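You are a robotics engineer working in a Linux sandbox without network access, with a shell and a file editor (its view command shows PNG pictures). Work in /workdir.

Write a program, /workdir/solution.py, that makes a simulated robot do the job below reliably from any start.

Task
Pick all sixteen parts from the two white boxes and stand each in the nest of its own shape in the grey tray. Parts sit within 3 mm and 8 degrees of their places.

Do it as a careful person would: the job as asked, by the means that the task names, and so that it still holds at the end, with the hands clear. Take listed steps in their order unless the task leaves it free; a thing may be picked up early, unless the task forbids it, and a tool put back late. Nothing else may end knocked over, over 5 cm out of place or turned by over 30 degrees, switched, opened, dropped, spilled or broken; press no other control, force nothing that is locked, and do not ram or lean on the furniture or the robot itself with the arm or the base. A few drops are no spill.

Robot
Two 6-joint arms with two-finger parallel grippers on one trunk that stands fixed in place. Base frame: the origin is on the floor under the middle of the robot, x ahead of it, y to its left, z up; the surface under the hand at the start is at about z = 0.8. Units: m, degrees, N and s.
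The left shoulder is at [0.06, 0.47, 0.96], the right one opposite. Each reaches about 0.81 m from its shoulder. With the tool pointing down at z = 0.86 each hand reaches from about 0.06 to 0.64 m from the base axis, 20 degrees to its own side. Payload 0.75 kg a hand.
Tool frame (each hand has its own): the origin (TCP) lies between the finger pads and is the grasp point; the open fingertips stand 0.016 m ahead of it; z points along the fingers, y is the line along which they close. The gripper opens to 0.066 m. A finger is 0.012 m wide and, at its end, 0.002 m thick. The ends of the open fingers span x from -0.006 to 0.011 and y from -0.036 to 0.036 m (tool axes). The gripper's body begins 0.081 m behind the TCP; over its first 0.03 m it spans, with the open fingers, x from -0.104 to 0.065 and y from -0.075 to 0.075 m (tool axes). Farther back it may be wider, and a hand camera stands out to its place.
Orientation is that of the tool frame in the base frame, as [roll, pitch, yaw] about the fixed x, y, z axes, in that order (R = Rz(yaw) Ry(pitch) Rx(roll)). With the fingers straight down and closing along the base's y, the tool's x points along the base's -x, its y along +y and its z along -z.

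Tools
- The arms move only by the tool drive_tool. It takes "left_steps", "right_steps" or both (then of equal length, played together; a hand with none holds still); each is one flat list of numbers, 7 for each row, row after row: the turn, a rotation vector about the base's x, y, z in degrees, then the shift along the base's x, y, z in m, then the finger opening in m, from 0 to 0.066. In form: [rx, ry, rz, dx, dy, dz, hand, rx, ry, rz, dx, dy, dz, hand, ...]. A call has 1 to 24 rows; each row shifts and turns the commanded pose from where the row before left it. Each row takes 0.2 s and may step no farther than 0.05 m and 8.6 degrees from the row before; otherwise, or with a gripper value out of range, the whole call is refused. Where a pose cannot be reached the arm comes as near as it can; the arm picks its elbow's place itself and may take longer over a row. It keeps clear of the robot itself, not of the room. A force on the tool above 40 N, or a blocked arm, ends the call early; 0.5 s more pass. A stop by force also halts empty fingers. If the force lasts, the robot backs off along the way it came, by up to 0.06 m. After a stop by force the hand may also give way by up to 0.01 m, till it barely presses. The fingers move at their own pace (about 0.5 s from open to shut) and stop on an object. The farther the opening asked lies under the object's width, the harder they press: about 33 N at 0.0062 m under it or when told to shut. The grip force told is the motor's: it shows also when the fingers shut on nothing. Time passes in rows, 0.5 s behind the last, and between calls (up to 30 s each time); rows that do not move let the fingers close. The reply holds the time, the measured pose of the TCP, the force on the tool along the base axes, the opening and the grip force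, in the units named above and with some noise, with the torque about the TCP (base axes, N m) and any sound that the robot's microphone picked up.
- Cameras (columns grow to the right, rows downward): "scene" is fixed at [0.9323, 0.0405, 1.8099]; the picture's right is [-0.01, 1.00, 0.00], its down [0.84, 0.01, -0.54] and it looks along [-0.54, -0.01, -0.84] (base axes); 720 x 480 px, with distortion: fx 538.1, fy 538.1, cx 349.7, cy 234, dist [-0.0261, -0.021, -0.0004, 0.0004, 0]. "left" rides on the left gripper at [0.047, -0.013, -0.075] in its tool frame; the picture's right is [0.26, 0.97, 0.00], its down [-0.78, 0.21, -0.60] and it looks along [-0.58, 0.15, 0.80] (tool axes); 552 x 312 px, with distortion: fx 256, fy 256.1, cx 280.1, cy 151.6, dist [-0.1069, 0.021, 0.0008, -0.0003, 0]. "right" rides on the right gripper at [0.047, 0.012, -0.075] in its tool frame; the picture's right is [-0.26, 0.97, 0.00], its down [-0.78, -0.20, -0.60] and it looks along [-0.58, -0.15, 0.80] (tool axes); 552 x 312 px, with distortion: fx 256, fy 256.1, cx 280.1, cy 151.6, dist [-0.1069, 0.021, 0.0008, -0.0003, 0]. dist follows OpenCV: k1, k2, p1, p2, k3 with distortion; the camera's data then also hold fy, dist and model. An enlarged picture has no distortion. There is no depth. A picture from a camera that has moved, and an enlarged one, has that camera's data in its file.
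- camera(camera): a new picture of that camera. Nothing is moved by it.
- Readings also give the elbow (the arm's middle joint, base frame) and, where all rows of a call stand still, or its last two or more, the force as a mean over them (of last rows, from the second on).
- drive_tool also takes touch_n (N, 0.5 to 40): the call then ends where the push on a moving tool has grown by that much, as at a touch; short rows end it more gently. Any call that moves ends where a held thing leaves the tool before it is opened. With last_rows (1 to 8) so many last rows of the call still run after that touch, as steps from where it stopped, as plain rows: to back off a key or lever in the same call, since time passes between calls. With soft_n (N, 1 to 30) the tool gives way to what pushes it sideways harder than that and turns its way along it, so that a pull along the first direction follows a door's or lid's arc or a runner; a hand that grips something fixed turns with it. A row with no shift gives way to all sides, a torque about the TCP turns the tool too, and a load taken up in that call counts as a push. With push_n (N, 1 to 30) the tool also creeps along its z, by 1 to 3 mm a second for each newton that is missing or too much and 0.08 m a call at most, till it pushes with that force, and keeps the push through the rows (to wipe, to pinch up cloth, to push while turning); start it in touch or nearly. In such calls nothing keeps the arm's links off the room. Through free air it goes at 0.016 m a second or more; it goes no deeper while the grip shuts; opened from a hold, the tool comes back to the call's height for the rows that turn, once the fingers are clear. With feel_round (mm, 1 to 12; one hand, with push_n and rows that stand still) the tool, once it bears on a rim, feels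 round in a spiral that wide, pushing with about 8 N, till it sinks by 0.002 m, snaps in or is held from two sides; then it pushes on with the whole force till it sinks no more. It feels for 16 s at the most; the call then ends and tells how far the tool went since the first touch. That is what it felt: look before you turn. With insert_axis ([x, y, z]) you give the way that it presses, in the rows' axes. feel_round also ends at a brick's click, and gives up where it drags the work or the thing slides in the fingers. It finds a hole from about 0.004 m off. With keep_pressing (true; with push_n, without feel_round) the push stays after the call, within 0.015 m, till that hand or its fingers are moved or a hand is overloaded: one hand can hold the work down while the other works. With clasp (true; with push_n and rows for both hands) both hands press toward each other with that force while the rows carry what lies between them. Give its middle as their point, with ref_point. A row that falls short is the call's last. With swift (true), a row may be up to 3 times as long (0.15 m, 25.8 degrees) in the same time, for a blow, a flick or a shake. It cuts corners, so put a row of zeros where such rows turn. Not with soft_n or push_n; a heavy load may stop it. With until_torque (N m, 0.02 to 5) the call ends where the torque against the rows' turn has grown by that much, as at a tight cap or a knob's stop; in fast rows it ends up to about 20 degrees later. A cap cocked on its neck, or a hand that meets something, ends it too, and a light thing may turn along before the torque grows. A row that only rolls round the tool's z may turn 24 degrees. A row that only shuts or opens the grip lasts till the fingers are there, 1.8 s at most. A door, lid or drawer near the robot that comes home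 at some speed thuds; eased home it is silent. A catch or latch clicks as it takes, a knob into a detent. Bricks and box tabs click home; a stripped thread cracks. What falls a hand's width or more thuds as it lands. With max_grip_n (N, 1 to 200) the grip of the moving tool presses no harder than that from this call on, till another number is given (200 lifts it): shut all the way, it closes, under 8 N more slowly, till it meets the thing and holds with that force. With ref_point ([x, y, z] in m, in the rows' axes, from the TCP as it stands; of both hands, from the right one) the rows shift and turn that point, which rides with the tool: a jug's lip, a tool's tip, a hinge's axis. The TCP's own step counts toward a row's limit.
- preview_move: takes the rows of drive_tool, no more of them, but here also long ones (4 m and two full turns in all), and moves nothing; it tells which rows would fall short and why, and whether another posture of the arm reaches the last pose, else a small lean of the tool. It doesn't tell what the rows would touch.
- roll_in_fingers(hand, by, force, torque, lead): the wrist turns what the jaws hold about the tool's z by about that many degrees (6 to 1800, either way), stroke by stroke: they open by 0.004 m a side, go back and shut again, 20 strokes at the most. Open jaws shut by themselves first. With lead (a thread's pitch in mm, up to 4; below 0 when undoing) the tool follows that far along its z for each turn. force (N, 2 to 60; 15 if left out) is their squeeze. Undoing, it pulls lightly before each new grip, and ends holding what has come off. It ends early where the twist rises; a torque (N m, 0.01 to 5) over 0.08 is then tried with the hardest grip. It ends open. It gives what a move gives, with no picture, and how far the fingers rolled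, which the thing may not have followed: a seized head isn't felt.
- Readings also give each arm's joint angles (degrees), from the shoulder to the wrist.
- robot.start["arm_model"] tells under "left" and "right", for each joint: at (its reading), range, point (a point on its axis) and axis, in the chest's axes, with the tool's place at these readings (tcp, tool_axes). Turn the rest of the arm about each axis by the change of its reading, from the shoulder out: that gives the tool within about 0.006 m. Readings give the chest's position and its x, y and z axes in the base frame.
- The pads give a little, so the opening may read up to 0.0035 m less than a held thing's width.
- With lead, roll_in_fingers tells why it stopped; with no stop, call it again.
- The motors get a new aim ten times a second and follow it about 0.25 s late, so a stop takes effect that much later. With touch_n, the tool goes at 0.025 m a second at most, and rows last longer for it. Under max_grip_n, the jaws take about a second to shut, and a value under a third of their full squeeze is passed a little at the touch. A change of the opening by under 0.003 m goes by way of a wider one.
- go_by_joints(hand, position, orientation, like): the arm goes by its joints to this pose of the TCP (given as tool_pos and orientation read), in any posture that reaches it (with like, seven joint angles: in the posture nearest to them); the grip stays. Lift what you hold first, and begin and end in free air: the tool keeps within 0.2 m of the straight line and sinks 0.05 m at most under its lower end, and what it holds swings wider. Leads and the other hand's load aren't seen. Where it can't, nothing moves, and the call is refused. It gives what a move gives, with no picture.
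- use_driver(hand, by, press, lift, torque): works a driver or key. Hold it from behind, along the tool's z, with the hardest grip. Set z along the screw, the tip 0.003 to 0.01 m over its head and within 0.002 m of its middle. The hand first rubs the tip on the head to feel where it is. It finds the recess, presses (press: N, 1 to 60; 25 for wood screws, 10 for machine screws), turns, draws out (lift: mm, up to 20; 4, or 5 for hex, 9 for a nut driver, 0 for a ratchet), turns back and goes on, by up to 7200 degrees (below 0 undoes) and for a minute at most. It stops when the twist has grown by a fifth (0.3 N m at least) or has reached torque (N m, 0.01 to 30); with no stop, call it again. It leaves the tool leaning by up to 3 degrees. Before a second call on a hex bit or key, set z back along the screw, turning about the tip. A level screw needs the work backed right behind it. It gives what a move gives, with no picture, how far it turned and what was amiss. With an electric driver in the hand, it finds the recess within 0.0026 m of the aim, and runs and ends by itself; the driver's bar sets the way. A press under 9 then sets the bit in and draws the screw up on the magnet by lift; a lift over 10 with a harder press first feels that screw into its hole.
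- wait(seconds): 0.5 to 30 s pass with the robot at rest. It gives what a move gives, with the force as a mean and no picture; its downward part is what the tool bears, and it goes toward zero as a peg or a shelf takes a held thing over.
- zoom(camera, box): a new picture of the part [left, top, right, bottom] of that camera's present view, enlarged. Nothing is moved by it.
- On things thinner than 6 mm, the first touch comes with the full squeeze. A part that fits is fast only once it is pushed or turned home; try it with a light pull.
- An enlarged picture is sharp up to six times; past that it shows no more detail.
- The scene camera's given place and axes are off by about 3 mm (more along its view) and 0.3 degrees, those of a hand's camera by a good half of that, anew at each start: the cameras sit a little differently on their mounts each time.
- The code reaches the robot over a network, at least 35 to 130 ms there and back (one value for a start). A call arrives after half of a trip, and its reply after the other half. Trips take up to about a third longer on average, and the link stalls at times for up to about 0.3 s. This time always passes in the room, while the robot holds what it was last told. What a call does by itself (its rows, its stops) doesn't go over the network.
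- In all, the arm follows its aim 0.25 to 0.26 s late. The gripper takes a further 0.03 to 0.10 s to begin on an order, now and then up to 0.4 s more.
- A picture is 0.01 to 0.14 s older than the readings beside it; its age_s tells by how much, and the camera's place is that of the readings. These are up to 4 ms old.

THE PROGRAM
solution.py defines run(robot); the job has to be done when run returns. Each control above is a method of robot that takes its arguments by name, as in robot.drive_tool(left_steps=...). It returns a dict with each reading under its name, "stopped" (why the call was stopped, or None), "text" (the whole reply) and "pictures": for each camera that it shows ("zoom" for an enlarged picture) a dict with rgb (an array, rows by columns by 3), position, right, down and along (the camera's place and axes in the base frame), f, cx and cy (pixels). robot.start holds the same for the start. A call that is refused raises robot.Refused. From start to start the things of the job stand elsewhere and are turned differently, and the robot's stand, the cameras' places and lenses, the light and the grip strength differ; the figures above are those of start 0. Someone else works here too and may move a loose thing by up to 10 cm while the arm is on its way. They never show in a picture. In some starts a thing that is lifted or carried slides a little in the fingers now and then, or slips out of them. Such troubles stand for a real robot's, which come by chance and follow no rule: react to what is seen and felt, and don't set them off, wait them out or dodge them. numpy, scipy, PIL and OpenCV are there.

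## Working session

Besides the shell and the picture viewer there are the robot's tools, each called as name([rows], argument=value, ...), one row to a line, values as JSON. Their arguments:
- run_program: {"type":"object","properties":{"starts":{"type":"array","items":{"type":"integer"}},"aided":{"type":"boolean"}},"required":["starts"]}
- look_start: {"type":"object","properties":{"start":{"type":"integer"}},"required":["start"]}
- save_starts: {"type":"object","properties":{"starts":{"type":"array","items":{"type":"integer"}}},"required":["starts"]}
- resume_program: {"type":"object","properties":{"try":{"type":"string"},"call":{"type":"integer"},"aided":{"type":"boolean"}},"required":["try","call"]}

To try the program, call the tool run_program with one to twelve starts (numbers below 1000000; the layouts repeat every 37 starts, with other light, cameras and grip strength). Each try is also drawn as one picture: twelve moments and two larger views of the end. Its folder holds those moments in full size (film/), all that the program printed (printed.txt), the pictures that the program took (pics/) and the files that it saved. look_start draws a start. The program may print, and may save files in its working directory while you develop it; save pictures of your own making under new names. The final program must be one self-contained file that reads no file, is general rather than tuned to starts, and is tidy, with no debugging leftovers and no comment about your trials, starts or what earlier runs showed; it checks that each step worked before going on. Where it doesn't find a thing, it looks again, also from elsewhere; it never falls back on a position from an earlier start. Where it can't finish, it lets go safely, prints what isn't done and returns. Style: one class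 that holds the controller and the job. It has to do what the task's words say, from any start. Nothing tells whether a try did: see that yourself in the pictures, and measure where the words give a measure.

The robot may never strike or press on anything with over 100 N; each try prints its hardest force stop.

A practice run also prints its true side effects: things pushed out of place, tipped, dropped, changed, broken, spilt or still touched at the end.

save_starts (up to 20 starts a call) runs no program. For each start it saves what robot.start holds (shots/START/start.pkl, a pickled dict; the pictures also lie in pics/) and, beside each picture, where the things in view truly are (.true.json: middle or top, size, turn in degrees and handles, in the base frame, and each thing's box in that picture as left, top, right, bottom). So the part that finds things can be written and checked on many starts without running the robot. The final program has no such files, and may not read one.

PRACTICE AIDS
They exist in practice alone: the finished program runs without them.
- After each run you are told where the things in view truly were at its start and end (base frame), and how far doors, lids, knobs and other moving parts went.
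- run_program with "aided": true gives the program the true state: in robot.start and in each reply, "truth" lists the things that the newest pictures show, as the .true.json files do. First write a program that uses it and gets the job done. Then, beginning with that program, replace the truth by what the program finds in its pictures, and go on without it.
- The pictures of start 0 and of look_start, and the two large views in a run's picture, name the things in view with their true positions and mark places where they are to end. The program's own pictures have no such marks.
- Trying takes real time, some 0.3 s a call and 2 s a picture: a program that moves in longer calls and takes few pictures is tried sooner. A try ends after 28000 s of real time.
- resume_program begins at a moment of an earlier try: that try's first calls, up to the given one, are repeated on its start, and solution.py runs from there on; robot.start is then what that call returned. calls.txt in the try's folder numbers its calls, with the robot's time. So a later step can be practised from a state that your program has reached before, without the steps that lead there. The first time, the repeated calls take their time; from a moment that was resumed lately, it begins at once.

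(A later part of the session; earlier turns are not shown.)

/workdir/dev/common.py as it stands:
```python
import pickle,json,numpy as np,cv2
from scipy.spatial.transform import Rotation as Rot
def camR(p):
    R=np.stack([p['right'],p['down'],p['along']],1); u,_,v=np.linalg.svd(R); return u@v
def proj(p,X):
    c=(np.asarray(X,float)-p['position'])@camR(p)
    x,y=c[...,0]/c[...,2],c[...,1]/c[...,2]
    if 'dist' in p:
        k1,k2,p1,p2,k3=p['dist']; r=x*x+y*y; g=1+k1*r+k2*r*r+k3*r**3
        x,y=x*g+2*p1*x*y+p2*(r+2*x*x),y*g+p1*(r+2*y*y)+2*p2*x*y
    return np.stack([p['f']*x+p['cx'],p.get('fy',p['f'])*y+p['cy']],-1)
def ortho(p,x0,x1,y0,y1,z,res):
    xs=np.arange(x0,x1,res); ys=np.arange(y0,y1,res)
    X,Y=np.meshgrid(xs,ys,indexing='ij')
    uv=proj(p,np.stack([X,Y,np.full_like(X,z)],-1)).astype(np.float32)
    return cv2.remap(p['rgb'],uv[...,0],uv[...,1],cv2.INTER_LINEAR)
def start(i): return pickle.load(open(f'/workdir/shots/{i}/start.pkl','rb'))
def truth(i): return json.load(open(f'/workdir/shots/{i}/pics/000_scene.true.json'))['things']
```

```bash
cd /workdir; sed -n '1,24p;44,82p' runs/005_start14/printed.txt | cut -c1-160; python3 -c "
import pickle,cv2,numpy as np
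s,o=pickle.load(open('runs/005_start14/out.pkl','rb'))
I=[c['pictures'][h]['rgb'][:,:,::-1] for h,_,r,c in o]
cv2.imwrite('view/a.png',np.vstack([np.hstack(I[1:3]),np.hstack(I[3:5]),np.hstack(I[30:32])]))
"
```

```text
time_s: 0.8
left_tool_pos: [0.2818, 0.0595, 1.0827]
left_orientation: [179.2, -0.6, 179.7]
left_ft_force: [-0.3, 0.4, -1.0]
left_mean force: [-0.4, 0.81, -0.5]
left_wrist_torque: [-0.06, -0.1, 0.02]
left_width: 0.0659
left_gripper_force: 0.1
left_joint angles: [61.5, 24.8, 0.0, 50.8, 0.2, 105.5, 61.3]
left_elbow: [0.1458, 0.312, 1.207]
right_tool_pos: [0.2647, -0.1153, 1.0661]
right_orientation: [-179.2, -0.3, -179.8]
right_ft_force: [-0.4, -0.4, -0.8]
right_mean force: [-0.2, -0.06, -0.31]
right_wrist_torque: [0.09, 0.0, -0.02]
right_width: 0.0659
right_gripper_force: 0.1
right_joint angles: [60.1, 10.5, 0.0, 75.3, -0.1, 95.0, 59.8]
right_elbow: [0.117, -0.372, 1.2439]
left joints allow a turn about the tool's z of: [230.0, -110.0]
chest position: [-0.0, 0.0001, 0.9599]
chest axes: [[1.0, 0.0, 0.0], [0.0, 1.0, 0.0], [0.0, 0.0, 1.0]]
right [ 0.3 -0.4  1. ] err [-1.2  1.3  4.3] [ 0.3  0.5 -0.1] [2.9, 0.9, -0.2] 3.4 None [] 1.5
taken
left [0.4034 0.0653 0.9549] err [-10.8   6.4 -15.5] [-0.4  5.4 10.4] [-2.5, 2.2, -0.7] 46.4 None [] 3.2
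left [0.4227 0.0962 0.8861] err [ -9.9   6.6 -14.6] [-4.1 -4.1  8.6] [-2.1, 3.1, 0.0] 50.4 None [] 2.9
left [ 0.4257 -0.0021  0.9579] err [ -8.6   3.4 -16.9] [-2.5 -4.3  9.3] [-2.7, 5.3, -0.3] 52.2 None [] 1.3
left [0.378  0.0079 0.9451] err [ -7.9   3.5 -29.1] [ 3.2 -2.3 10.5] [3.2, -6.8, 0.3] 53.8 None [] 1.0
left [0.3839 0.0331 0.9548] err [-11.1   3.8 -15.9] [1.  5.7 9.9] [-4.5, 3.0, -0.4] 58.4 None [] 3.2
left [0.4  0.05 0.9 ] err [ -9.1   4.9 -15.7] [-1.2 -1.5 10.9] [-3.2, 3.2, -0.6] 61.5 None [] 2.0
left [0.401 0.05  0.9  ] err [ -9.7   4.  -15.4] [-1.1 -1.6 10.9] [-3.6, 4.4, -1.3] 62.3 None [] 0.7
left [0.402 0.05  0.9  ] err [-10.2   3.5 -15.7] [-1.1 -1.6 10.9] [-3.0, 4.6, 0.0] 63.1 None [] 0.7
left [0.403 0.05  0.9  ] err [-10.7   3.  -15.6] [-1.1 -1.6 10.9] [-2.9, 4.8, -0.1] 64.0 None [] 0.7
left [0.404 0.05  0.9  ] err [-11.9   2.8 -15.6] [-1.1 -1.6 10.8] [-2.0, 3.1, 0.5] 64.8 None [] 1.5
left [0.403 0.05  0.9  ] err [-10.8   2.8 -15.6] [-1.1 -1.6 10.8] [-1.4, 2.5, 0.1] 65.7 None [] 0.6
left [0.402 0.05  0.9  ] err [ -9.8   2.8 -15.6] [-1.1 -1.6 10.8] [0.1, 0.2, 0.4] 66.5 None [] 0.6
left [0.401 0.05  0.9  ] err [ -8.8   3.2 -16.2] [-0.9 -1.5 10.8] [1.6, -1.5, 0.6] 67.3 None [] 0.6
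left [0.4  0.05 0.9 ] err [ -7.9   3.4 -16.4] [-0.9 -1.5 10.8] [2.3, -2.5, 0.0] 68.2 None [] 0.7
left [0.399 0.05  0.9  ] err [ -8.6   4.7 -19. ] [-0.6 -1.3 10.9] [1.7, -2.6, 0.1] 69.0 None [] 0.6
left [0.398 0.05  0.9  ] err [ -7.6   4.7 -19.1] [-0.7 -1.4 10.9] [1.9, -3.8, 0.2] 69.9 None [] 1.5
left [0.398 0.051 0.9  ] err [ -8.2   4.4 -21.3] [-0.5 -1.2 10.9] [2.4, -3.5, 0.0] 70.8 None [] 0.7
left [0.398 0.052 0.9  ] err [ -9.1   4.2 -23.7] [-0.4 -1.2 10.9] [2.1, -3.1, 1.3] 71.6 None [] 0.7
left [0.398 0.053 0.9  ] err [ -9.8   4.  -24.6] [-0.2 -1.1 10.9] [2.6, -3.6, -0.5] 72.5 None [] 0.7
left [0.398 0.054 0.9  ] err [-10.2   3.8 -25.6] [-0.2 -1.  10.9] [3.5, -4.0, -0.8] 73.3 None [] 0.7
left [0.398 0.053 0.9  ] err [-10.3   4.9 -25.6] [-0.2 -1.  10.9] [1.7, -2.6, -1.0] 74.2 None [] 0.8
left [0.398 0.052 0.9  ] err [-10.2   5.8 -25.3] [-0.2 -1.  10.9] [-0.5, 1.7, -1.1] 75.0 None [] 1.5
left [0.398 0.051 0.9  ] err [-10.    6.7 -25. ] [-0.2 -1.1 10.9] [-1.7, 1.0, -1.3] 75.8 None [] 0.7
left [0.398 0.05  0.9  ] err [ -9.    5.5 -22.1] [-0.5 -1.2 10.9] [-2.1, 1.5, -0.5] 76.7 None [] 0.7
left [0.398 0.049 0.9  ] err [ -9.    6.3 -21.9] [-0.5 -1.2 10.9] [-2.0, 2.6, -1.7] 77.5 None [] 0.9
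left [0.398 0.048 0.9  ] err [ -9.1   5.7 -18.8] [-0.7 -1.4 10.9] [-2.8, 3.3, -0.5] 78.3 None [] 0.8
left [0.398 0.048 0.901] err [ -9.1   5.7 -19.7] [-0.7 -1.4 10.9] [-1.1, 1.5, -0.8] 79.2 None [] 0.8
left [0.398 0.048 0.902] err [ -9.4   6.  -20.6] [-0.5 -1.3 10.9] [-1.9, 1.8, -0.6] 80.1 None [] 1.5
left [0.398 0.048 0.903] err [ -9.4   6.  -21.4] [-0.5 -1.3 10.9] [-1.5, 1.3, -1.4] 80.9 None [] 0.7
left [0.398 0.048 0.904] err [ -9.5   6.1 -21.1] [-0.4 -1.2 10.9] [-1.3, 2.8, -0.6] 81.8 None [] 0.7
left [0.398 0.048 0.903] err [ -9.5   6.  -19.9] [-0.5 -1.2 10.9] [-0.8, 1.7, -0.1] 82.7 None [] 0.7
left [0.398 0.048 0.902] err [ -9.2   5.6 -18.8] [-0.6 -1.3 10.9] [0.4, -2.1, -0.2] 83.5 None [] 0.7
left [0.398 0.048 0.901] err [ -9.    5.5 -18. ] [-0.7 -1.4 10.9] [0.9, -1.4, 0.3] 84.4 None [] 0.7
left [0.398 0.048 0.9  ] err [ -8.8   5.2 -17. ] [-0.7 -1.4 10.9] [0.7, -0.3, 0.6] 85.3 None [] 1.5
left [0.398 0.048 0.899] err [ -8.5   4.7 -16.1] [-0.9 -1.5 10.9] [0.6, -0.5, 0.8] 86.2 None [] 0.6
left [0.398 0.048 0.898] err [ -8.1   4.2 -15.2] [-0.9 -1.5 10.9] [0.9, -0.7, 1.1] 87.0 None [] 0.8
left hand would fall short: row 1 (row 1: the arm is stretched; short by 0.199 m and 0.0 degrees; no clear posture reaches the last pose from here)
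left [0.3 0.4 1. ] err [ -6.8   0.7 -11.9] [ 0.1 -2.8 10.9] [3.0, -0.5, 0.5] 90.4 None [] 2.4
right [ 0.3914 -0.1766  0.9389] err [-3.8 -5.2 -0.8] [-0.1 -0.   0.7] [-1.4, -2.7, -0.9] 92.9 None [] 2.6
```

View /workdir/view/a.png

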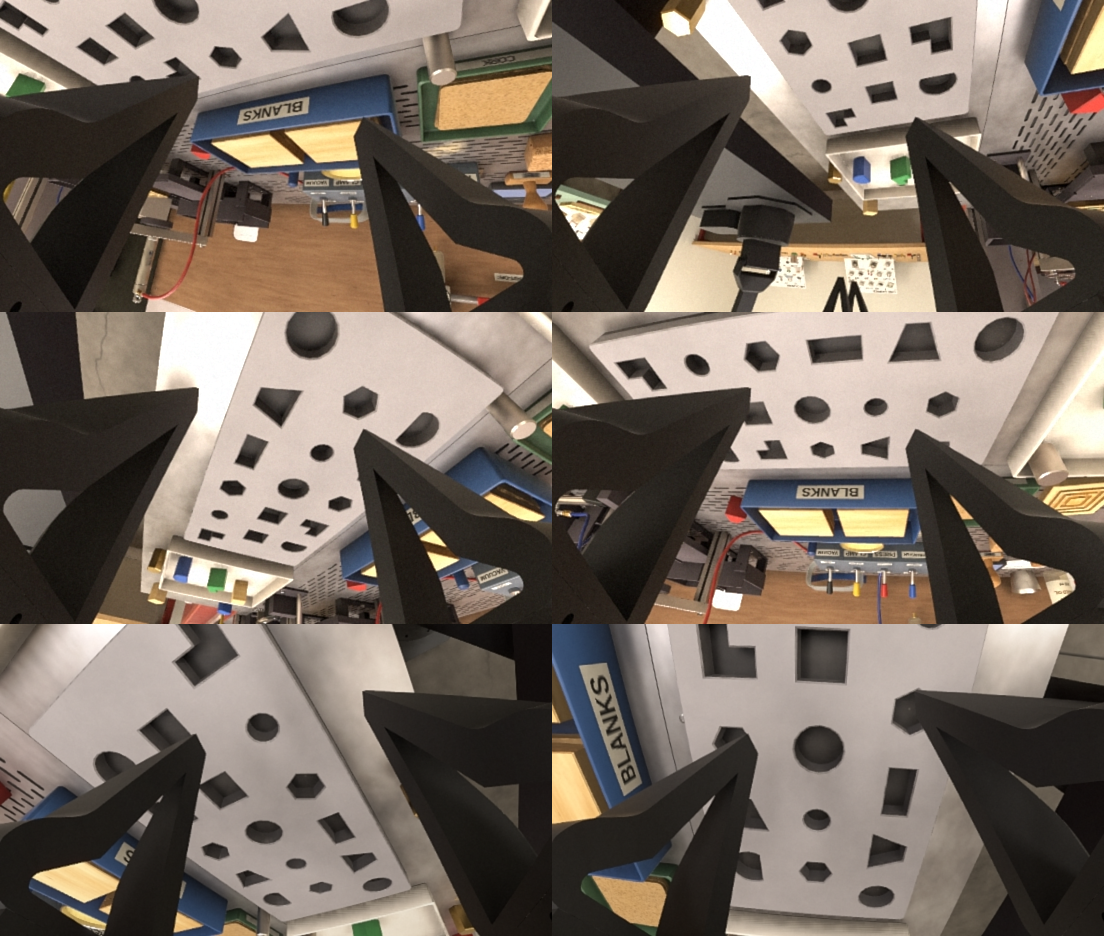

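```bash
cd /workdir; cat >> dev/common.py <<'E'
np.set_printoptions(suppress=True,linewidth=200,precision=2)
J=[0,1,3,4,5,6]
def rod(v):
    return cv2.Rodrigues(np.asarray(v,float))[0]
class Kin:
    def __init__(s,st,h):
        m=st['arm_model'][h]; s.h=h
        s.q0=np.radians(m['at'])[J]; s.P=np.array(m['point'])[J]+st['chest position']; s.A=np.array(m['axis'])[J]; s.A/=np.linalg.norm(s.A,axis=1)[:,None]
        s.t=np.array(m['tcp'])+st['chest position']; u,_,v=np.linalg.svd(np.array(m['tool_axes']).T); s.R=u@v
    def fk(s,q,jac=False):
        R=np.eye(3); t=np.zeros(3); ax=[];pt=[]
        for i in range(6):
            ax.append(R@s.A[i]); pt.append(R@s.P[i]+t)
            r=rod(s.A[i]*(q[i]-s.q0[i])); t=t+R@(s.P[i]-r@s.P[i]); R=R@r
        p=R@s.t+t; R=R@s.R
        if jac:
            ax=np.array(ax);pt=np.array(pt); return p,R,np.vstack([np.cross(ax,p-pt).T,ax.T])
        return p,R
    def ik(s,p,R,q):
        q=np.array(q)
        for _ in range(20):
            a,b,Jm=s.fk(q,True); q=q+np.linalg.solve(Jm,np.r_[p-a,Rot.from_matrix(R@b.T).as_rotvec()])
        return q
    def read(s,r):
        return np.array(r[s.h+'_tool_pos']),Rot.from_euler('xyz',r[s.h+'_orientation'],degrees=True).as_matrix(),np.radians(r[s.h+'_joint angles'])[J]
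E
cat > dev/t3.py <<'E'
from common import *
s,o=pickle.load(open('runs/005_start14/out.pkl','rb'))
K={h:Kin(s,h) for h in('left','right')}
for h in K:
    p,R,Jm=K[h].fk(np.zeros(6),True); print(h,p.round(4).tolist(),R.round(3).tolist(),Jm[3:].T.round(3).tolist())
    k=K[h]; R=np.eye(3); t=np.zeros(3)
    for i in range(6):
        print((R@k.P[i]+t).round(4).tolist(),end=' ')
        r=rod(k.A[i]*(-k.q0[i])); t=t+R@(k.P[i]-r@k.P[i]); R=R@r
    print()
pq=None
print(o[0][3].keys())
for i,(h,(p,R),r,c) in enumerate(o):
    a,b,q=K[h].read(r); f,g=K[h].fk(q)
    qm=K[h].ik(a,b,q); qc=K[h].ik(p,R.as_matrix(),q)
    extra=[l for l in r['text'].split('\n') if not l.startswith(('left_','right_','time','chest')) and 'allow' not in l]
    if i<9 or i>21: print(h[0],np.degrees(q).round(0),'fk',((f-a)*1e3).round(1),'m-c',np.degrees(qm-qc),'dir',None if pq is None else np.sign(qc-pq).astype(int),extra); 
    pq=qc
E
python3 dev/t3.py
```

```text
left [0.1194, 0.47, 1.7597] [[1.0, 0.001, -0.001], [-0.001, 1.0, -0.0], [0.001, 0.0, 1.0]] [[0.0, 0.0, -1.0], [-0.0, 1.0, 0.0], [-0.0, 1.0, 0.0], [0.0, 0.0, -1.0], [-0.0, 1.0, 0.0], [-0.0, 0.0, -1.0]]
[0.06, 0.4701, 0.9118] [0.06, 0.4701, 0.9599] [0.1195, 0.4701, 1.2599] [0.1196, 0.4701, 1.46] [0.1195, 0.4701, 1.5599] [0.1195, 0.4701, 1.6647] 
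right [0.1195, -0.47, 1.7597] [[1.0, -0.001, -0.001], [0.001, 1.0, -0.0], [0.001, 0.0, 1.0]] [[0.0, 0.0, 1.0], [0.0, 1.0, 0.0], [0.0, 1.0, 0.0], [-0.0, -0.0, 1.0], [0.0, 1.0, 0.0], [0.0, -0.0, 1.0]]
[0.06, -0.4699, 0.9119] [0.06, -0.4699, 0.9599] [0.1195, -0.4699, 1.2599] [0.1195, -0.4699, 1.4599] [0.1195, -0.4699, 1.5599] [0.1195, -0.4699, 1.6647] 
dict_keys(['stopped', 'text', 'taken', 'pictures'])
l [ 45.  45.  56.  27.  78. -88.] fk [-0.1  0.1 -0.3] m-c [-0.32  0.3  -0.81  0.01  2.34  0.64] dir None []
l [ 51.  23.  89. -10.  39.  19.] fk [-0.2 -0.2 -0.1] m-c [-0.64  0.88  0.13  2.31 -0.   -2.4 ] dir [ 1 -1  1 -1 -1  1] []
l [ 46.  60.  17.  23.  98. -71.] fk [-0.5  0.2  0. ] m-c [-0.65  2.5  -4.58  0.81  2.82  3.16] dir [-1  1 -1  1  1 -1] []
l [ 51.  22.  87.   5.  65. -28.] fk [0.3 0.4 0.1] m-c [-0.38  0.18  0.77  0.44  0.51  1.01] dir [ 1 -1  1 -1 -1  1] []
l [ 65.  31.  71. -14.  67.  50.] fk [-0.3 -0.4 -0.3] m-c [-0.02 -0.94  1.31 -0.16  0.22  1.44] dir [ 1  1 -1 -1  1  1] []
l [ 56.  17.  90. -15.  61.  50.] fk [ 0.1 -0.2  0.3] m-c [ 0.19  0.51  0.32 -0.49  0.6   1.79] dir [-1 -1  1 -1 -1 -1] []
l [ 56.  37.  67. -12.  68.  54.] fk [0.  0.  0.1] m-c [-0.14 -1.46  2.68 -0.84 -0.69  1.81] dir [ 1  1 -1  1  1  1] []
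l [58. 37. 59. -7. 86. 88.] fk [-0.3 -0.  -0.6] m-c [ 0.07  0.84  1.46 -0.9   0.11  1.61] dir [ 1 -1 -1  1  1  1] []
l [ 53.  37.  59.   3.  77. -18.] fk [0.3 0.4 0. ] m-c [-0.13 -1.29  2.2   0.19 -0.52  1.53] dir [-1  1 -1  1 -1 -1] []
r [ 52.  18.  94. -26.  70.  98.] fk [-0.4  0.4  0.2] m-c [ 0.02 -1.22  2.07 -0.26 -0.96 -0.27] dir [ 1 -1  1 -1 -1  1] []
r [ 53.  40.  63.  -4.  83. -49.] fk [ 0.1 -0.1  0.1] m-c [-0.39 -0.06  0.25  0.89  1.13 -0.26] dir [ 1  1 -1  1  1 -1] []
r [48. 21. 82.  1. 77. -9.] fk [-0.1  0.1 -0.7] m-c [-0.51  0.96 -0.21  1.05  0.76 -1.17] dir [-1 -1  1  1 -1  1] []
r [54. 29. 78. -3. 72. 74.] fk [-0.2  0.   0.1] m-c [-0.08 -1.14  2.1   0.11 -0.73 -0.19] dir [ 1  1 -1 -1 -1  1] []
r [47. 26. 78.  1. 76. -8.] fk [ 0.2 -0.2 -0.1] m-c [-0.21  1.2   0.83  0.82  0.19 -0.24] dir [-1 -1  1  1  1 -1] []
r [ 48.  29.  73.   7.  78. -76.] fk [0.3 0.1 0.3] m-c [-0.42  0.31 -0.39  0.4   1.73 -0.06] dir [ 1  1 -1  1  1 -1] []
r [51. 24. 78. -8. 74. 68.] fk [-0.3  0.3 -0.4] m-c [-0.17 -0.79  1.43 -0.05 -0.6  -0.33] dir [ 1 -1  1 -1 -1  1] []
r [ 41.   9. 106.  -7.  39.  14.] fk [ 0.3 -0.2 -0.4] m-c [-0.45  0.55  0.32  1.19 -0.01 -1.42] dir [-1 -1  1  1 -1 -1] []
r [ 50.  18.  99.   2.  62. -22.] fk [ 0.1  0.1 -0.4] m-c [-0.68 -0.74  1.11  1.06  0.34 -1.15] dir [ 1  1 -1  1  1 -1] []
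r [ 52.  42.  58.  -5.  86. -55.] fk [-0.1  0.3  0.2] m-c [-0.61  0.06  0.32  1.27  1.01 -0.37] dir [ 1  1 -1 -1  1 -1] []
r [ 37.  24.  88.  26.  72. -98.] fk [-0.  -0.1  0.2] m-c [-0.22  1.6  -1.26 -0.47  1.8   0.54] dir [-1 -1  1  1 -1 -1] []
r [ 41.  17.  91.  14.  70. -74.] fk [ 0.2  0.  -0.9] m-c [-0.67  1.55 -1.23  0.99  1.93 -0.86] dir [ 1 -1  1 -1 -1  1] []
r [ 64.  27.  86. -33.  61.  87.] fk [0.1 0.3 0.2] m-c [ 0.08 -0.89  1.99 -0.42 -1.06  0.15] dir [ 1  1 -1 -1 -1  1] []
r [ 37.  29.  72.  24.  78. -85.] fk [-0.1  0.1 -0.1] m-c [-0.33  0.41 -0.33  0.42  1.8   0.09] dir [-1  1 -1  1  1 -1] []
r [ 36.  20.  99.  20.  47. -51.] fk [ 0.5 -0.2  0.1] m-c [-0.5   1.15 -0.38  1.61  1.8  -1.93] dir [-1 -1  1 -1 -1  1] []
r [ 48.  10. 102.   4.  54.  -9.] fk [-0.   0.  -0.5] m-c [-0.56  0.57  1.05  1.74  0.03 -1.77] dir [ 1 -1  1 -1  1  1] []
r [ 65.  21.  94. -37.  69. 104.] fk [ 0.1 -0.1 -0.4] m-c [ 0.34 -1.03  1.73 -0.34 -0.37  0.15] dir [ 1  1 -1 -1  1  1] []
r [ 34.  18.  89.  18.  76. -98.] fk [0.2 0.  0.2] m-c [-0.28  0.2  -0.38  0.4   2.19 -0.23] dir [-1 -1 -1  1  1 -1] []
r [ 52.  12. 100. -15.  60.  65.] fk [ 0.1  0.5 -0. ] m-c [-0.22 -1.38  1.58  0.42 -0.35 -0.88] dir [ 1 -1  1 -1 -1  1] []
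r [52. 23. 95. -3. 40.  8.] fk [-0.2  0.3 -0.4] m-c [-0.12 -1.27  1.95  0.85  0.13 -1.19] dir [-1  1 -1  1 -1 -1] []
r [ 50.  25.  88.  -2.  74. -32.] fk [ 0.2  0.1 -0.1] m-c [-0.63 -0.74  0.69  1.23  1.08 -0.89] dir [-1  1 -1  1  1 -1] []
r [ 43.  26.  83.  26.  66. -82.] fk [ 0.3 -0.2  0.2] m-c [-0.03 -0.43  0.6  -0.15  1.29  0.2 ] dir [-1  1 -1  1 -1 -1] []
```

```bash
cd /workdir; cat > dev/kin.py <<'E'
import numpy as np, cv2
from scipy.spatial.transform import Rotation as Rot
def rz(a): c,s=np.cos(a),np.sin(a); return np.array([[c,-s,0],[s,c,0],[0,0,1]])
def ry(a): c,s=np.cos(a),np.sin(a); return np.array([[c,0,s],[0,1,0],[-s,0,c]])
def fk(h,q,jac=False):
    sg=1 if h=='left' else -1
    p=np.array([0.06,0.47*sg,0.96]); R=np.eye(3); ax=[];pt=[]
    for i,(k,d) in enumerate([('z',[0,0,0]),('y',[0.05955,0,0.3]),('y',[0,0,0.2]),('z',[0,0,0.1]),('y',[0,0,0.07]),('z',[0,0,0.1298])]):
        ax.append(-sg*R[:,2] if k=='z' else R[:,1]); pt.append(p)
        R=R@(rz(-sg*q[i]) if k=='z' else ry(q[i])); p=p+R@d
    if jac:
        ax=np.array(ax);pt=np.array(pt); return p,R,np.vstack([np.cross(ax,p-pt).T,ax.T])
    return p,R
def ik(h,p,R,q):
    q=np.array(q)
    for _ in range(20):
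        a,b,Jm=fk(h,q,True); q=q+np.linalg.solve(Jm,np.r_[p-a,Rot.from_matrix(R@b.T).as_rotvec()])
    return q
def readq(h,r):
    return ik(h,np.array(r[h+'_tool_pos']),Rot.from_euler('xyz',r[h+'_orientation'],degrees=True).as_matrix(),np.radians(r[h+'_joint angles'])[[0,1,3,4,5,6]])
E
cp dev/kin.py solution.py; cat >> solution.py <<'E'
import pickle
def run(robot):
    out=[]; H=('left','right')
    cmd={h:(np.array(robot.start[h+'_tool_pos']),Rot.from_euler('xyz',robot.start[h+'_orientation'],degrees=True).as_matrix()) for h in H}
    def go(T,tag,n=None):
        D={h:(T[h][0]-cmd[h][0],Rot.from_matrix(T[h][1]@cmd[h][1].T).as_rotvec(degrees=True)) for h in H}
        n=n or max(int(max(np.linalg.norm(d)/0.03,np.linalg.norm(rv)/6))+1 for d,rv in D.values())
        r=robot.drive_tool(**{h+'_steps':[float(x) for x in [*(D[h][1]/n),*(D[h][0]/n),0.066]*n] for h in H})
        cmd.update(T); out.append((tag,dict(cmd),r))
    q0=np.radians([45,25,75,0,80,10.])
    T0={h:fk(h,q0) for h in H}
    go(T0,'go')
    for i in range(3): go(T0,'still')
    out.append(('wait',dict(cmd),robot.wait(seconds=3)))
    for j in range(6):
        for s in list(range(1,8))+list(range(6,-8,-1))+[0]:
            q=q0.copy(); q[j]+=np.radians(0.3)*s
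            e=np.zeros(6); e[j]=s*(0.002 if j<3 else np.radians(0.5))
            go({'left':fk('left',q),'right':(T0['right'][0]+e[:3],Rot.from_rotvec(e[3:]).as_matrix()@T0['right'][1])},f'j{j}')
    for k in range(3):
      for sg in (1,-1):
        go({h:fk(h,q0+sg*np.radians([5,5,-8,20,10,40])*(0.3,1,1.5)[k]) for h in H},'big'); go(T0,'back'); go(T0,'still')
    pickle.dump((robot.start,out),open('out.pkl','wb'))
E
```

```text
(no output)
```

run_program(starts=[14])

```text
start 14: the program ran to its end; ended at 153 s after 155 calls; force stops 0; side effects: none; picture: runs/006_start14/film.png
truly, at the start (base frame, m): grey nest tray middle [0.41, -0.04, 0.811], turned -90.0 degrees; hex spacer middle [0.292, -0.328, 0.818], turned -37.0 degrees; hex spacer middle [0.279, 0.282, 0.818], turned -77.0 degrees; hex spacer middle [0.28, -0.009, 0.818], turned 169.0 degrees; round billet middle [0.496, 0.201, 0.823], turned -146.0 degrees; round billet middle [0.492, 0.453, 0.819], turned 45.0 degrees; guide pin middle [0.475, 0.3, 0.825], turned 68.0 degrees; guide pin middle [0.52, 0.119, 0.821], turned 178.0 degrees; square block middle [0.307, -0.521, 0.82], turned 144.0 degrees; square block middle [0.458, -0.379, 0.824], turned -172.0 degrees; corner stop middle [0.412, 0.235, 0.822], turned 32.0 degrees; corner stop middle [0.405, -0.344, 0.822], turned -68.0 degrees; clamp wedge middle [0.282, 0.415, 0.818], turned 129.0 degrees; clamp wedge middle [0.62, -0.212, 0.818], turned -120.0 degrees; feed cam middle [0.338, -0.327, 0.822], turned 97.0 degrees; feed cam middle [0.461, -0.519, 0.818], turned 150.0 degrees
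truly, at the end (base frame, m): grey nest tray middle [0.41, -0.04, 0.811], turned -90.0 degrees; hex spacer middle [0.279, 0.282, 0.818], turned -77.0 degrees; hex spacer middle [0.28, -0.009, 0.818], turned 169.0 degrees; round billet middle [0.496, 0.201, 0.823], turned -146.0 degrees; round billet middle [0.492, 0.453, 0.819], turned 45.0 degrees; guide pin middle [0.475, 0.3, 0.825], turned 68.0 degrees; guide pin middle [0.52, 0.119, 0.821], turned 178.0 degrees; square block middle [0.307, -0.521, 0.82], turned 144.0 degrees; square block middle [0.458, -0.379, 0.824], turned -172.0 degrees; corner stop middle [0.412, 0.235, 0.822], turned 32.0 degrees; corner stop middle [0.405, -0.344, 0.822], turned -68.0 degrees; clamp wedge middle [0.282, 0.415, 0.818], turned 129.0 degrees; clamp wedge middle [0.62, -0.212, 0.818], turned -120.0 degrees; feed cam middle [0.338, -0.327, 0.822], turned 97.0 degrees; feed cam middle [0.461, -0.519, 0.818], turned 150.0 degrees; pusher head middle [0.559, -0.451, 0.822], turned -112.0 degrees
```

```bash
cd /workdir; cat > dev/t4.py <<'E'
from common import *
from kin import *
s,o=pickle.load(open('runs/006_start14/out.pkl','rb'))
q0=np.radians([45,25,75,0,80,10.])
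rows={}
for tag,cmd,r in o:
    h='left'
    qm=readq(h,r); qc=ik(h,*cmd[h],qm); Jm=fk(h,qm,True)[2]; tau=Jm.T@np.r_[r[h+'_ft_force'],r[h+'_wrist_torque']]
    if tag[0]=='j':
        j=int(tag[1]); 
        pr,Rr=fk('right',readq('right',r)); P,R=fk('right',q0); e=np.r_[(pr-P)*1e3,Rot.from_matrix(Rr@R.T).as_rotvec(degrees=True)]
        rows.setdefault(j,[]).append((np.degrees(qc-q0)[j],np.degrees(qm-q0)[j],tau[j],e[j]))
    else: print(tag,r['time_s'],np.degrees(qm-qc),tau)
for j,v in rows.items(): print(j); print(np.array(v).T[(0 if j==0 else 1):])
E
python3 dev/t4.py
```

```text
go 2.0 [-0.63 -0.84  0.22  0.88  0.38 -0.68] [ 0.13 -0.64 -0.6   0.03 -0.11 -0.03]
still 2.9 [-0.66 -0.84  0.31  0.98  0.27 -0.72] [ 0.09 -0.37 -0.46  0.04 -0.14 -0.02]
still 3.7 [-0.67 -0.88  0.39  0.98  0.22 -0.73] [ 0.34 -0.55 -0.24  0.1   0.13 -0.01]
still 4.6 [-0.66 -0.81  0.33  1.    0.32 -0.73] [-0.01 -0.92 -0.92  0.   -0.22 -0.02]
wait 8.2 [-0.69 -0.77  0.42  1.02  0.29 -0.76] [-0.12 -0.54 -0.51 -0.09 -0.11 -0.01]
big 122.8 [-0.46 -0.9   1.22  0.46 -0.12 -0.69] [ 0.08  0.42  1.35 -0.09  0.83 -0.02]
back 124.1 [-0.29  0.62 -0.17  1.02  0.7  -0.45] [ 0.16  0.21 -1.18  0.13 -1.    0.04]
still 125.0 [-0.3   0.6  -0.11  1.02  0.66 -0.47] [-0.01 -0.21 -1.12  0.04 -0.75  0.01]
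big 126.3 [-0.43  0.91 -0.11  1.22  0.75 -0.53] [ 0.27  0.37 -0.84  0.09 -0.82 -0.03]
back 127.5 [-0.68 -0.65  0.88  0.78  0.15 -0.91] [-0.14  0.44  1.13 -0.07  0.61 -0.  ]
still 128.4 [-0.65 -0.64  0.86  0.78  0.16 -0.79] [-0.04  0.52  1.38 -0.06  0.8  -0.  ]
big 130.5 [-0.62 -1.02  1.3  -0.21 -0.23  0.34] [-0.03 -0.32  1.13 -0.02  0.93  0.06]
back 132.8 [-0.41  1.16 -0.4   1.    0.9  -0.57] [ 0.07  0.31 -1.25 -0.   -1.09  0.  ]
still 133.6 [-0.43  1.05 -0.24  0.96  0.66 -0.78] [ 0.25 -0.63 -1.57  0.1  -0.88  0.02]
big 136.1 [-0.47  1.3  -0.98  1.64  1.84 -1.43] [ 0.4   0.01 -1.36 -0.02 -0.98 -0.02]
back 138.3 [-0.51 -0.62  0.83  0.73  0.48 -0.54] [ 0.08  0.29  1.13 -0.02  0.75 -0.02]
still 139.2 [-0.5  -0.6   0.81  0.84  0.47 -0.54] [ 0.48  0.08  0.89  0.16  0.65 -0.02]
big 142.1 [-5.48 -0.95  1.47 -2.13  0.3   1.01] [-7.75 -3.15  0.76 -1.58  1.3   0.19]
back 144.9 [-0.37  1.13 -0.26  0.9   0.7  -0.22] [-0.17  0.   -1.17 -0.05 -0.86  0.  ]
still 145.8 [-0.41  1.05 -0.14  0.88  0.57 -0.25] [ 0.42  0.   -1.03  0.23 -0.75  0.02]
big 148.8 [-0.27  1.42 -1.55  2.01  2.31 -1.67] [ 0.42  0.27 -0.83  0.03 -0.7   0.01]
back 151.9 [-0.69 -0.54  0.07  0.86  0.74 -1.02] [ 0.17 -0.91 -0.87  0.06 -0.18  0.  ]
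still 152.8 [-0.67 -0.54  0.1   0.86  0.71 -1.01] [-0.31 -0.56 -0.37 -0.22  0.06 -0.06]
0
[[  0.3    0.6    0.9    1.2    1.5    1.8    2.1    1.8    1.5    1.2    0.9    0.6    0.3   -0.    -0.3   -0.6   -0.9   -1.2   -1.5   -1.8   -2.1   -0.  ]
 [ -0.45  -0.12   0.25   0.5    0.86   1.21   1.42   1.42   1.2    0.97   0.62   0.26  -0.05  -0.3   -0.67  -0.86  -1.1   -1.53  -1.83  -2.21  -2.45  -0.57]
 [ -0.47   0.16   0.34  -0.23  -0.09  -0.1    0.11  -0.11  -0.28   0.08  -0.21  -0.13  -0.11   0.55   0.18   0.22  -0.04   0.31   0.22   0.14   0.23   0.11]
 [ -1.92   0.88   2.48   4.18   6.78   9.08  10.08  10.38   9.68   8.38   6.28   3.98   2.78   1.18  -0.92  -3.22  -5.02  -7.32  -9.62 -11.72 -13.32  -3.22]]
1
[[ -0.41  -0.18   0.08   0.29   0.66   0.92   1.58   1.61   1.6    1.62   1.58   1.46   1.3    1.07   0.48   0.23   0.03  -0.06  -0.59  -0.61  -1.17  -0.82]
 [ -0.29  -0.05  -0.26  -0.31  -0.61  -1.     0.3   -0.19   0.19  -0.11   0.53   0.17   0.43   0.62   0.37   0.08   0.54   0.52   0.1    0.71   0.4   -0.63]
 [ -1.12   0.28   2.28   4.58   6.98   9.48  10.18  10.48  10.58   8.98   6.48   3.88   2.28  -0.22  -2.42  -4.62  -5.52  -7.92  -9.32 -10.72 -13.02  -2.62]]
2
[[  0.53   0.88   1.26   1.62   1.65   1.93   2.1    2.07   1.92   1.93   1.71   1.11   1.04   0.5    0.47   0.02  -0.34  -0.67  -0.82  -1.08  -1.37  -0.21]
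 [ -0.3   -0.26  -0.24  -0.12   0.57  -0.62  -0.63  -0.23   1.45   0.78   1.04   0.98   1.15   0.76   0.67   0.83   0.63   1.06   1.09   1.07   0.86  -0.69]
 [ -0.73  -0.13   2.87   3.77   6.07   6.87   9.17   9.27   9.27   9.17   8.57   6.67   5.87   4.07   1.87  -0.03  -1.53  -3.63  -6.63  -8.33 -10.33  -5.83]]
3
[[ 0.93  1.25  1.57  1.99  2.29  2.7   2.7   2.72  2.72  2.3   1.9   1.8   1.39  0.98  0.57  0.57  0.17  0.17 -0.35 -0.75 -1.07  0.78]
 [ 0.03  0.05 -0.01 -0.   -0.05 -0.03  0.05 -0.1   0.09 -0.02 -0.06  0.18 -0.   -0.06 -0.07 -0.03 -0.18 -0.15  0.19 -0.07 -0.13 -0.02]
 [ 0.02  0.52  1.1   1.63  1.63  2.51  3.15  2.91  2.29  1.99  1.75  1.5   1.17  0.56  0.37 -0.33 -1.19 -1.29 -1.99 -2.6  -2.79 -0.45]]
4
[[ 0.24  0.8   0.79  1.41  1.41  2.23  2.23  2.23  2.15  1.41  1.41  1.31  0.83  0.84  0.18  0.18 -0.28 -0.39 -1.05 -1.06 -1.3   0.05]
 [-0.26  0.22 -0.39  0.21  0.08  0.67  0.11  0.32  0.35 -0.62  0.48  0.3   0.    0.43  0.05  0.5   0.05  0.55 -0.06  0.33  0.22 -0.35]
 [ 1.74  2.33  2.74  3.06  3.2   3.69  4.19  4.11  3.67  3.33  3.08  2.69  2.19  1.93  1.49  0.97  0.33 -0.17 -0.67 -1.25 -1.89  0.7 ]]
5
[[-0.45 -0.05 -0.05  0.24  0.63  0.99  1.4   1.49  1.33  1.33  0.5   0.29  0.05 -0.13 -0.49 -0.53 -1.38 -1.38 -1.7  -2.08 -2.39 -1.  ]
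 [-0.01  0.01  0.02 -0.   -0.01  0.    0.02  0.03  0.02 -0.    0.02  0.02 -0.    0.02  0.06 -0.    0.01  0.    0.01  0.01  0.01 -0.01]
 [ 0.3   0.7   1.3   1.8   2.4   2.8   3.2   3.2   2.8   2.2   1.9   1.3   0.8   0.3  -0.   -0.9  -1.3  -1.6  -2.1  -2.9  -3.2  -0.3 ]]
```

```bash
cd /workdir; cat > dev/vis0.py <<'E'
from common import *
from kin import *
def ngon(r,n,a0=0): a=a0+np.arange(n)*2*np.pi/n; return r*np.c_[np.cos(a),np.sin(a)]
a=np.linspace(-1,1,17)*np.arccos(-8/17)
SH={'hex':(ngon(13,6),36),'billet':(ngon(15,24),38),'pin':(ngon(9,24),42),'square':(ngon(13*2**.5,4,np.pi/4),40),
 'corner':(np.array([[0,0],[30,0],[30,15],[15,15],[15,30],[0,30]])-12.5,36),'wedge':(np.array([[13,-17],[13,17],[-13,7],[-13,-7.]]),36),
 'cam':(17*np.c_[np.cos(a),np.sin(a)],36),'key':(np.array([[8.5,-18],[8.5,18],[-8.5,18],[-8.5,-18]]),36)}
SH={k:(p/1e3,h/1e3) for k,(p,h) in SH.items()}
NESTS=[('corner',-56,-140,-90),('pin',-56,-84,0),('hex',-56,-28,90),('key',-56,28,0),('wedge',-56,84,0),('billet',-56,140,0),
('square',0,-112,0),('square',0,-56,0),('billet',0,0,0),('pin',0,56,0),('hex',0,112,0),
('cam',56,-112,-90),('corner',56,-56,180),('hex',56,0,0),('wedge',56,56,90),('cam',56,112,0)]
def grow(P,d):
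    e=np.roll(P,-1,0)-P; n=np.c_[e[:,1],-e[:,0]]/np.linalg.norm(e,axis=1)[:,None]; m=np.roll(n,1,0)
    return P+d*(n+m)/(1+(n*m).sum(1))[:,None]
def sample(P,step):
    X=[];T=[];I=[]
    for i,(a,b) in enumerate(zip(P,np.roll(P,-1,0))):
        L=np.linalg.norm(b-a); n=max(1,round(L/step))
        for t in (np.arange(n)+.5)/n: X.append(a+t*(b-a)); T.append((b-a)/L); I.append(i)
    return np.array(X),np.array(T),np.array(I)
def traymodel(step=0.004):
    X=[];T=[];I=[]
    for i,(k,x,y,a) in enumerate(NESTS):
        p,t,e=sample(grow(SH[k][0],0.0015)@rz(np.radians(a))[:2,:2].T+np.array([x,y])/1e3,step); X.append(p);T.append(t);I+=[(i,j) for j in e]
    X=np.vstack(X);T=np.vstack(T); z=np.zeros((len(X),1)); return np.hstack([X,z]),np.hstack([T,z]),np.array(I)
def pose(R,p): T=np.eye(4);T[:3,:3]=R;T[:3,3]=p; return T
def cam(p): return pose(camR(p),p['position'])
def pj(p,c):
    z=np.maximum(c[...,2],1e-3); x,y=c[...,0]/z,c[...,1]/z
    if 'dist' in p:
        k1,k2,p1,p2,k3=p['dist']; r=np.minimum(x*x+y*y,3); g=1+k1*r+k2*r*r
        x,y=x*g+2*p1*x*y+p2*(r+2*x*x),y*g+p1*(r+2*y*y)+2*p2*x*y
    return np.stack([p['f']*x+p['cx'],p.get('fy',p['f'])*y+p['cy']],-1)
def samp(im,uv):
    sh=uv.shape[:-1]; uv=uv.astype(np.float32).reshape(-1,sh[-1],2)
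    return cv2.remap(im,uv,None,cv2.INTER_LINEAR,borderMode=cv2.BORDER_REPLICATE).reshape(sh+im.shape[2:])
def ex(d): return pose(rod(d[3:]),d[:3])
def lg(T): return np.r_[T[:3,3],Rot.from_matrix(T[:3,:3]).as_rotvec()]
TX,TT,TI=traymodel()
def fit_tray(p,T,coarse=True,sp=0.012,sr=0.06):
    """T: tray in camera"""
    L=np.log(cv2.cvtColor(p['rgb'],cv2.COLOR_RGB2GRAY).astype(np.float32)+8); H,W=L.shape
    rng=np.random.default_rng(0); N=np.c_[TT[:,1],-TT[:,0],0*TT[:,0]]
    if coarse:
        Lb=cv2.GaussianBlur(L,(0,0),1.5); k=slice(0,None,2)
        D=rng.normal(size=(4000,6))*([sp]*3+[sr]*3)
        for it,off in enumerate([6,6,5,5,4,4,3,3,2,2]):
            R=Rot.from_rotvec(D[:,3:]).as_matrix()
            def at(X): return pj(p,(X@T[:3,:3].T+T[:3,3])@R.transpose(0,2,1)+D[:,None,:3])
            a,b=at(TX[k]+N[k]*off/1e3),at(TX[k]-N[k]*off/1e3)
            ok=(a[...,0]>0)&(a[...,0]<W)&(a[...,1]>0)&(a[...,1]<H)
            s=(np.clip(samp(Lb,a)-samp(Lb,b),-.1,.4)*ok).sum(1)
            E=D[np.argsort(-s)[:30]]
            D=np.vstack([E,E[rng.integers(0,30,700)]+rng.multivariate_normal(np.zeros(6),np.cov(E.T)*0.4,700)])
        T=ex(E[0])@T
    Lb=cv2.GaussianBlur(np.exp(L),(0,0),0.7)
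    for rad in (8,6,4,3,2.5,2.5):
        C=TX@T[:3,:3].T+T[:3,3]; u=pj(p,C); t=pj(p,C+TT@T[:3,:3].T*1e-4)-u; t/=np.linalg.norm(t,axis=1)[:,None]+1e-12; n=np.c_[-t[:,1],t[:,0]]
        s=np.arange(-rad-1,rad+1.01,.25); v=samp(Lb,u[:,None]+n[:,None]*s[None,:,None]); g=(v[:,6:]-v[:,:-6])/v.max(1)[:,None]; s=s[3:-3]
        j=g.argmax(1); e=s[j]; ok=(g.max(1)>.12)&(j>0)&(j<len(s)-1)&(u[:,0]>3)&(u[:,0]<W-3)&(u[:,1]>3)&(u[:,1]<H-3)
        Jm=np.stack([((pj(p,C+(np.eye(3)[i] if i<3 else np.cross(np.eye(3)[i-3],C))*1e-5)-u)*n).sum(1)/1e-5 for i in range(6)],1)
        d=np.zeros(6)
        for _ in range(5):
            r=e-Jm@d; w=ok/(1+(r/(rad/5))**2)**2; d=np.linalg.solve(Jm.T*w@Jm+np.eye(6)*1e3,Jm.T*w@e)
        T=ex(d)@T
    good=ok&(abs(r)<1)
    return T,good.sum(),r[good].std(),u,r*C[:,2]/p['f'],ok
E
cat > dev/t5.py <<'E'
from vis0 import *
s,o=pickle.load(open('runs/005_start14/out.pkl','rb'))
W=pose(np.eye(3),[0.41,-0.04,0.822]); res=[];ims=[]
for h,_,r,c in o:
    p=c['pictures'][h]; C=cam(p)
    T,n,sd,u,_,_=fit_tray(p,np.linalg.inv(C)@W)
    Ct=W@np.linalg.inv(T); q=readq(h,r)
    G=pose(*fk(h,q)[::-1]); M=np.linalg.inv(pose(*fk(h,readq(h,s))[::-1]))@cam(s['pictures'][h]); Gt=Ct@np.linalg.inv(M); G=C@np.linalg.inv(M)
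    q=ik(h,G[:3,3],G[:3,:3],q); qt=ik(h,Gt[:3,3],Gt[:3,:3],q)
    print(h[0],n,round(sd,2),np.degrees(q).round(0),np.degrees(qt-q),((Gt-G)[:3,3]*1e3).round(1))
    res.append((h,q,Gt,n)); im=p['rgb'][:,:,::-1].copy()
    for a in u: 
        if abs(a).max()<1e3: cv2.circle(im,tuple(int(round(x)) for x in a),1,(0,255,0),-1)
    ims.append(im)
pickle.dump(res,open('dev/cal.pkl','wb'))
cv2.imwrite('view/a.png',np.vstack([np.hstack(ims[i:i+2]) for i in(0,2,30)]))
E
time python3 dev/t5.py
```

```text
l 165 0.43 [ 45.  45.  57.  27.  78. -88.] [-0.12 -0.93  1.65  0.57 -1.86 -3.64] [ 0.8 -0.6  1.1]
l 140 0.37 [ 51.  23.  89. -10.  38.  20.] [ 0.88 -1.62  3.08 -2.38 -3.15 -0.5 ] [-6.8  0.2  1.4]
l 174 0.34 [ 46.  57.  21.  23.  96. -72.] [ 0.3  -6.38 11.31 -0.08 -7.85 -5.19] [-1.6 -3.   7. ]
l 339 0.36 [ 51.  22.  87.   5.  64. -28.] [ 0.32 -0.76  1.14  0.12 -1.6  -3.06] [-2.1 -1.8  0.9]
l 285 0.37 [ 65.  31.  71. -14.  67.  51.] [ 0.65 -0.36  0.99 -0.2  -1.33 -2.68] [-5.1 -3.3 -1.4]
l 149 0.36 [ 56.  17.  90. -15.  61.  50.] [ 0.66 -0.73  0.96 -0.09 -1.03 -2.56] [-5.  -2.7  1.2]
l 108 0.37 [ 56.  37.  67. -12.  67.  54.] [ 0.29 -0.54  1.04  0.22 -1.26 -3.17] [-3.1 -2.4 -0.1]
l 138 0.38 [57. 37. 58. -7. 87. 88.] [ 0.69 -0.62  1.28 -0.06 -1.68 -3.04] [-4.4 -4.3 -1. ]
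l 272 0.38 [ 53.  37.  59.   3.  77. -18.] [ 0.25 -1.15  2.    0.22 -2.1  -2.82] [-2.7 -1.5  0.8]
l 214 0.37 [ 43.  43.  53.  27.  77. -75.] [-0.1  -1.09  1.89  0.6  -1.98 -3.62] [ 0.4 -0.6  1.8]
l 237 0.34 [ 51.  51.  29.   6.  98. -67.] [ 0.11 -1.45  2.51  0.38 -2.17 -3.35] [-1.3 -2.4  1.6]
l 308 0.38 [ 58.  41.  51.  -4.  95. -31.] [ 0.3  -0.87  1.56  0.35 -1.78 -3.14] [-2.9 -2.7 -0.5]
l 201 0.41 [57. 43. 55. -2. 79. 27.] [ 0.6  -0.85  1.74 -0.38 -1.97 -2.36] [-3.6 -2.9 -0.7]
l 243 0.36 [ 55.  58.  18.  -1. 107.  -2.] [ 0.42 -4.31  8.25 -0.02 -5.65 -2.92] [-2.5 -3.4  0.8]
l 43 0.39 [ 55.  33.  75. -16.  74. 103.] [ 1.58  1.44 -2.4  -1.49  2.36 -1.76] [-4.6 -7.8  1.1]
l 87 0.39 [ 59.  33.  64. -14.  84. 103.] [ 0.39 -0.37  0.8   0.36 -1.25 -2.94] [-3.3 -3.7 -1.2]
l 103 0.37 [ 55.  37.  64. -10.  75.  73.] [ 0.52 -0.55  1.18 -0.19 -1.48 -2.91] [-3.3 -3.1 -0.7]
l 287 0.39 [ 41.  28.  77.  25.  68. -66.] [-0.05 -0.8   1.1   0.48 -1.52 -3.56] [ 0.5 -0.6  2.1]
l 31 0.27 [ 59.  32.  88. -43.  59. 109.] [ 1.23 -1.27  3.07 -1.97 -2.09 -0.46] [-9.5 -1.5 -1.6]
l 63 0.39 [ 62.  53.  33. -30.  91.  93.] [ 0.67 -3.29  6.68 -0.26 -4.52 -1.82] [-5.8 -2.1 -1.5]
l 146 0.41 [58. 47. 44. -5. 91. 95.] [ 0.22 -1.05  2.01  0.42 -2.23 -3.51] [-2.3 -3.  -0.5]
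l 218 0.37 [ 45.  34.  67.  26.  76. -73.] [ 0.05 -0.97  1.45  0.39 -1.81 -3.43] [-0.2 -1.1  1.9]
r 28 0.38 [ 52.  18.  94. -26.  70.  98.] [  5.72  17.96 -17.68   3.38  -1.33  17.74] [  1.4 102.2 -64.3]
r 170 0.41 [ 53.  39.  63.  -5.  83. -49.] [ 1.86  0.94 -1.66 -3.54  0.46  1.31] [-0.   7.3  1. ]
r 281 0.37 [48. 21. 82.  1. 77. -8.] [ 1.49  0.33 -0.43 -3.24 -0.65  0.78] [ 2.2  3.8 -0.4]
r 163 0.37 [55. 29. 79. -3. 71. 74.] [ 1.02  0.93 -1.53 -2.93  0.59  0.97] [3.8 3.7 0.5]
r 237 0.38 [47. 26. 78.  1. 75. -8.] [ 1.5   0.46 -0.84 -3.25 -0.23  1.11] [1.9 4.5 0.5]
r 165 0.43 [ 48.  29.  73.   7.  78. -76.] [ 1.89 -0.44  0.82 -3.52 -1.73  1.42] [-2.1  4.  -1.5]
r 155 0.39 [51. 24. 78. -8. 74. 68.] [ 1.5  -0.1   0.06 -3.62 -0.73  1.05] [1.6 3.3 2.7]
r 118 0.38 [ 41.   9. 106.  -6.  39.  14.] [ 2.21 -0.28 -0.18 -5.3   0.07  3.27] [-2.5  6.4  4.9]
r 276 0.38 [ 50.  18.  99.   2.  62. -22.] [ 1.48  0.31 -0.39 -3.09 -0.66  0.88] [ 1.5  4.2 -0.4]
r 185 0.39 [ 51.  42.  58.  -5.  86. -55.] [ 1.4   0.34 -0.18 -2.69 -1.19  0.71] [ 0.4  6.3 -1.7]
r 179 0.39 [ 37.  24.  88.  26.  72. -98.] [ 1.74 -0.2   0.07 -3.41 -1.01  1.11] [-2.5  1.8 -3.4]
r 229 0.35 [ 41.  17.  91.  14.  70. -73.] [ 1.83 -0.06 -0.16 -3.28 -0.63  1.55] [-1.4  3.2 -0.8]
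r 177 0.39 [ 64.  27.  86. -33.  61.  87.] [ 1.53  0.03  0.11 -3.76 -0.7   0.93] [-1.1  8.3  5.2]
r 204 0.41 [ 37.  29.  72.  24.  78. -85.] [ 1.67 -0.36  0.23 -3.33 -1.02  1.08] [-2.7  2.8 -2.3]
r 212 0.37 [ 36.  20. 100.  20.  46. -51.] [ 1.79 -0.04 -0.24 -3.94 -0.66  1.92] [-2.4  4.2 -0.6]
r 284 0.34 [ 48.   9. 102.   4.  54.  -9.] [ 1.58  0.19 -0.3  -3.35 -0.73  1.1 ] [0.4 4.5 0.5]
r 92 0.33 [ 65.  21.  94. -37.  69. 105.] [ 1.26  1.4  -3.11 -2.01  2.15 -0.58] [ 2.1 12.   8.9]
r 219 0.41 [ 34.  18.  89.  18.  76. -98.] [ 1.76  0.63 -1.4  -3.34  0.65  1.28] [ 0.1  3.1 -0.8]
r 108 0.37 [ 52.  12. 100. -15.  60.  65.] [ 0.77 -0.25  0.38 -2.85 -1.43 -0.13] [4.2 2.5 2.7]
r 158 0.4 [52. 23. 95. -3. 40.  8.] [ 1.48  0.15 -0.35 -3.74 -0.5   1.3 ] [-1.6  6.3  2.1]
r 254 0.37 [ 50.  25.  88.  -2.  74. -32.] [ 1.47  0.44 -0.74 -3.08 -0.22  0.64] [2.3 4.4 0.5]
r 151 0.43 [ 43.  26.  83.  26.  67. -82.] [ 1.66  0.1  -0.51 -3.52 -0.39  1.53] [-2.5  2.7 -2.4]
real	0m9.179s
user	0m8.741s
sys	0m0.839s
```

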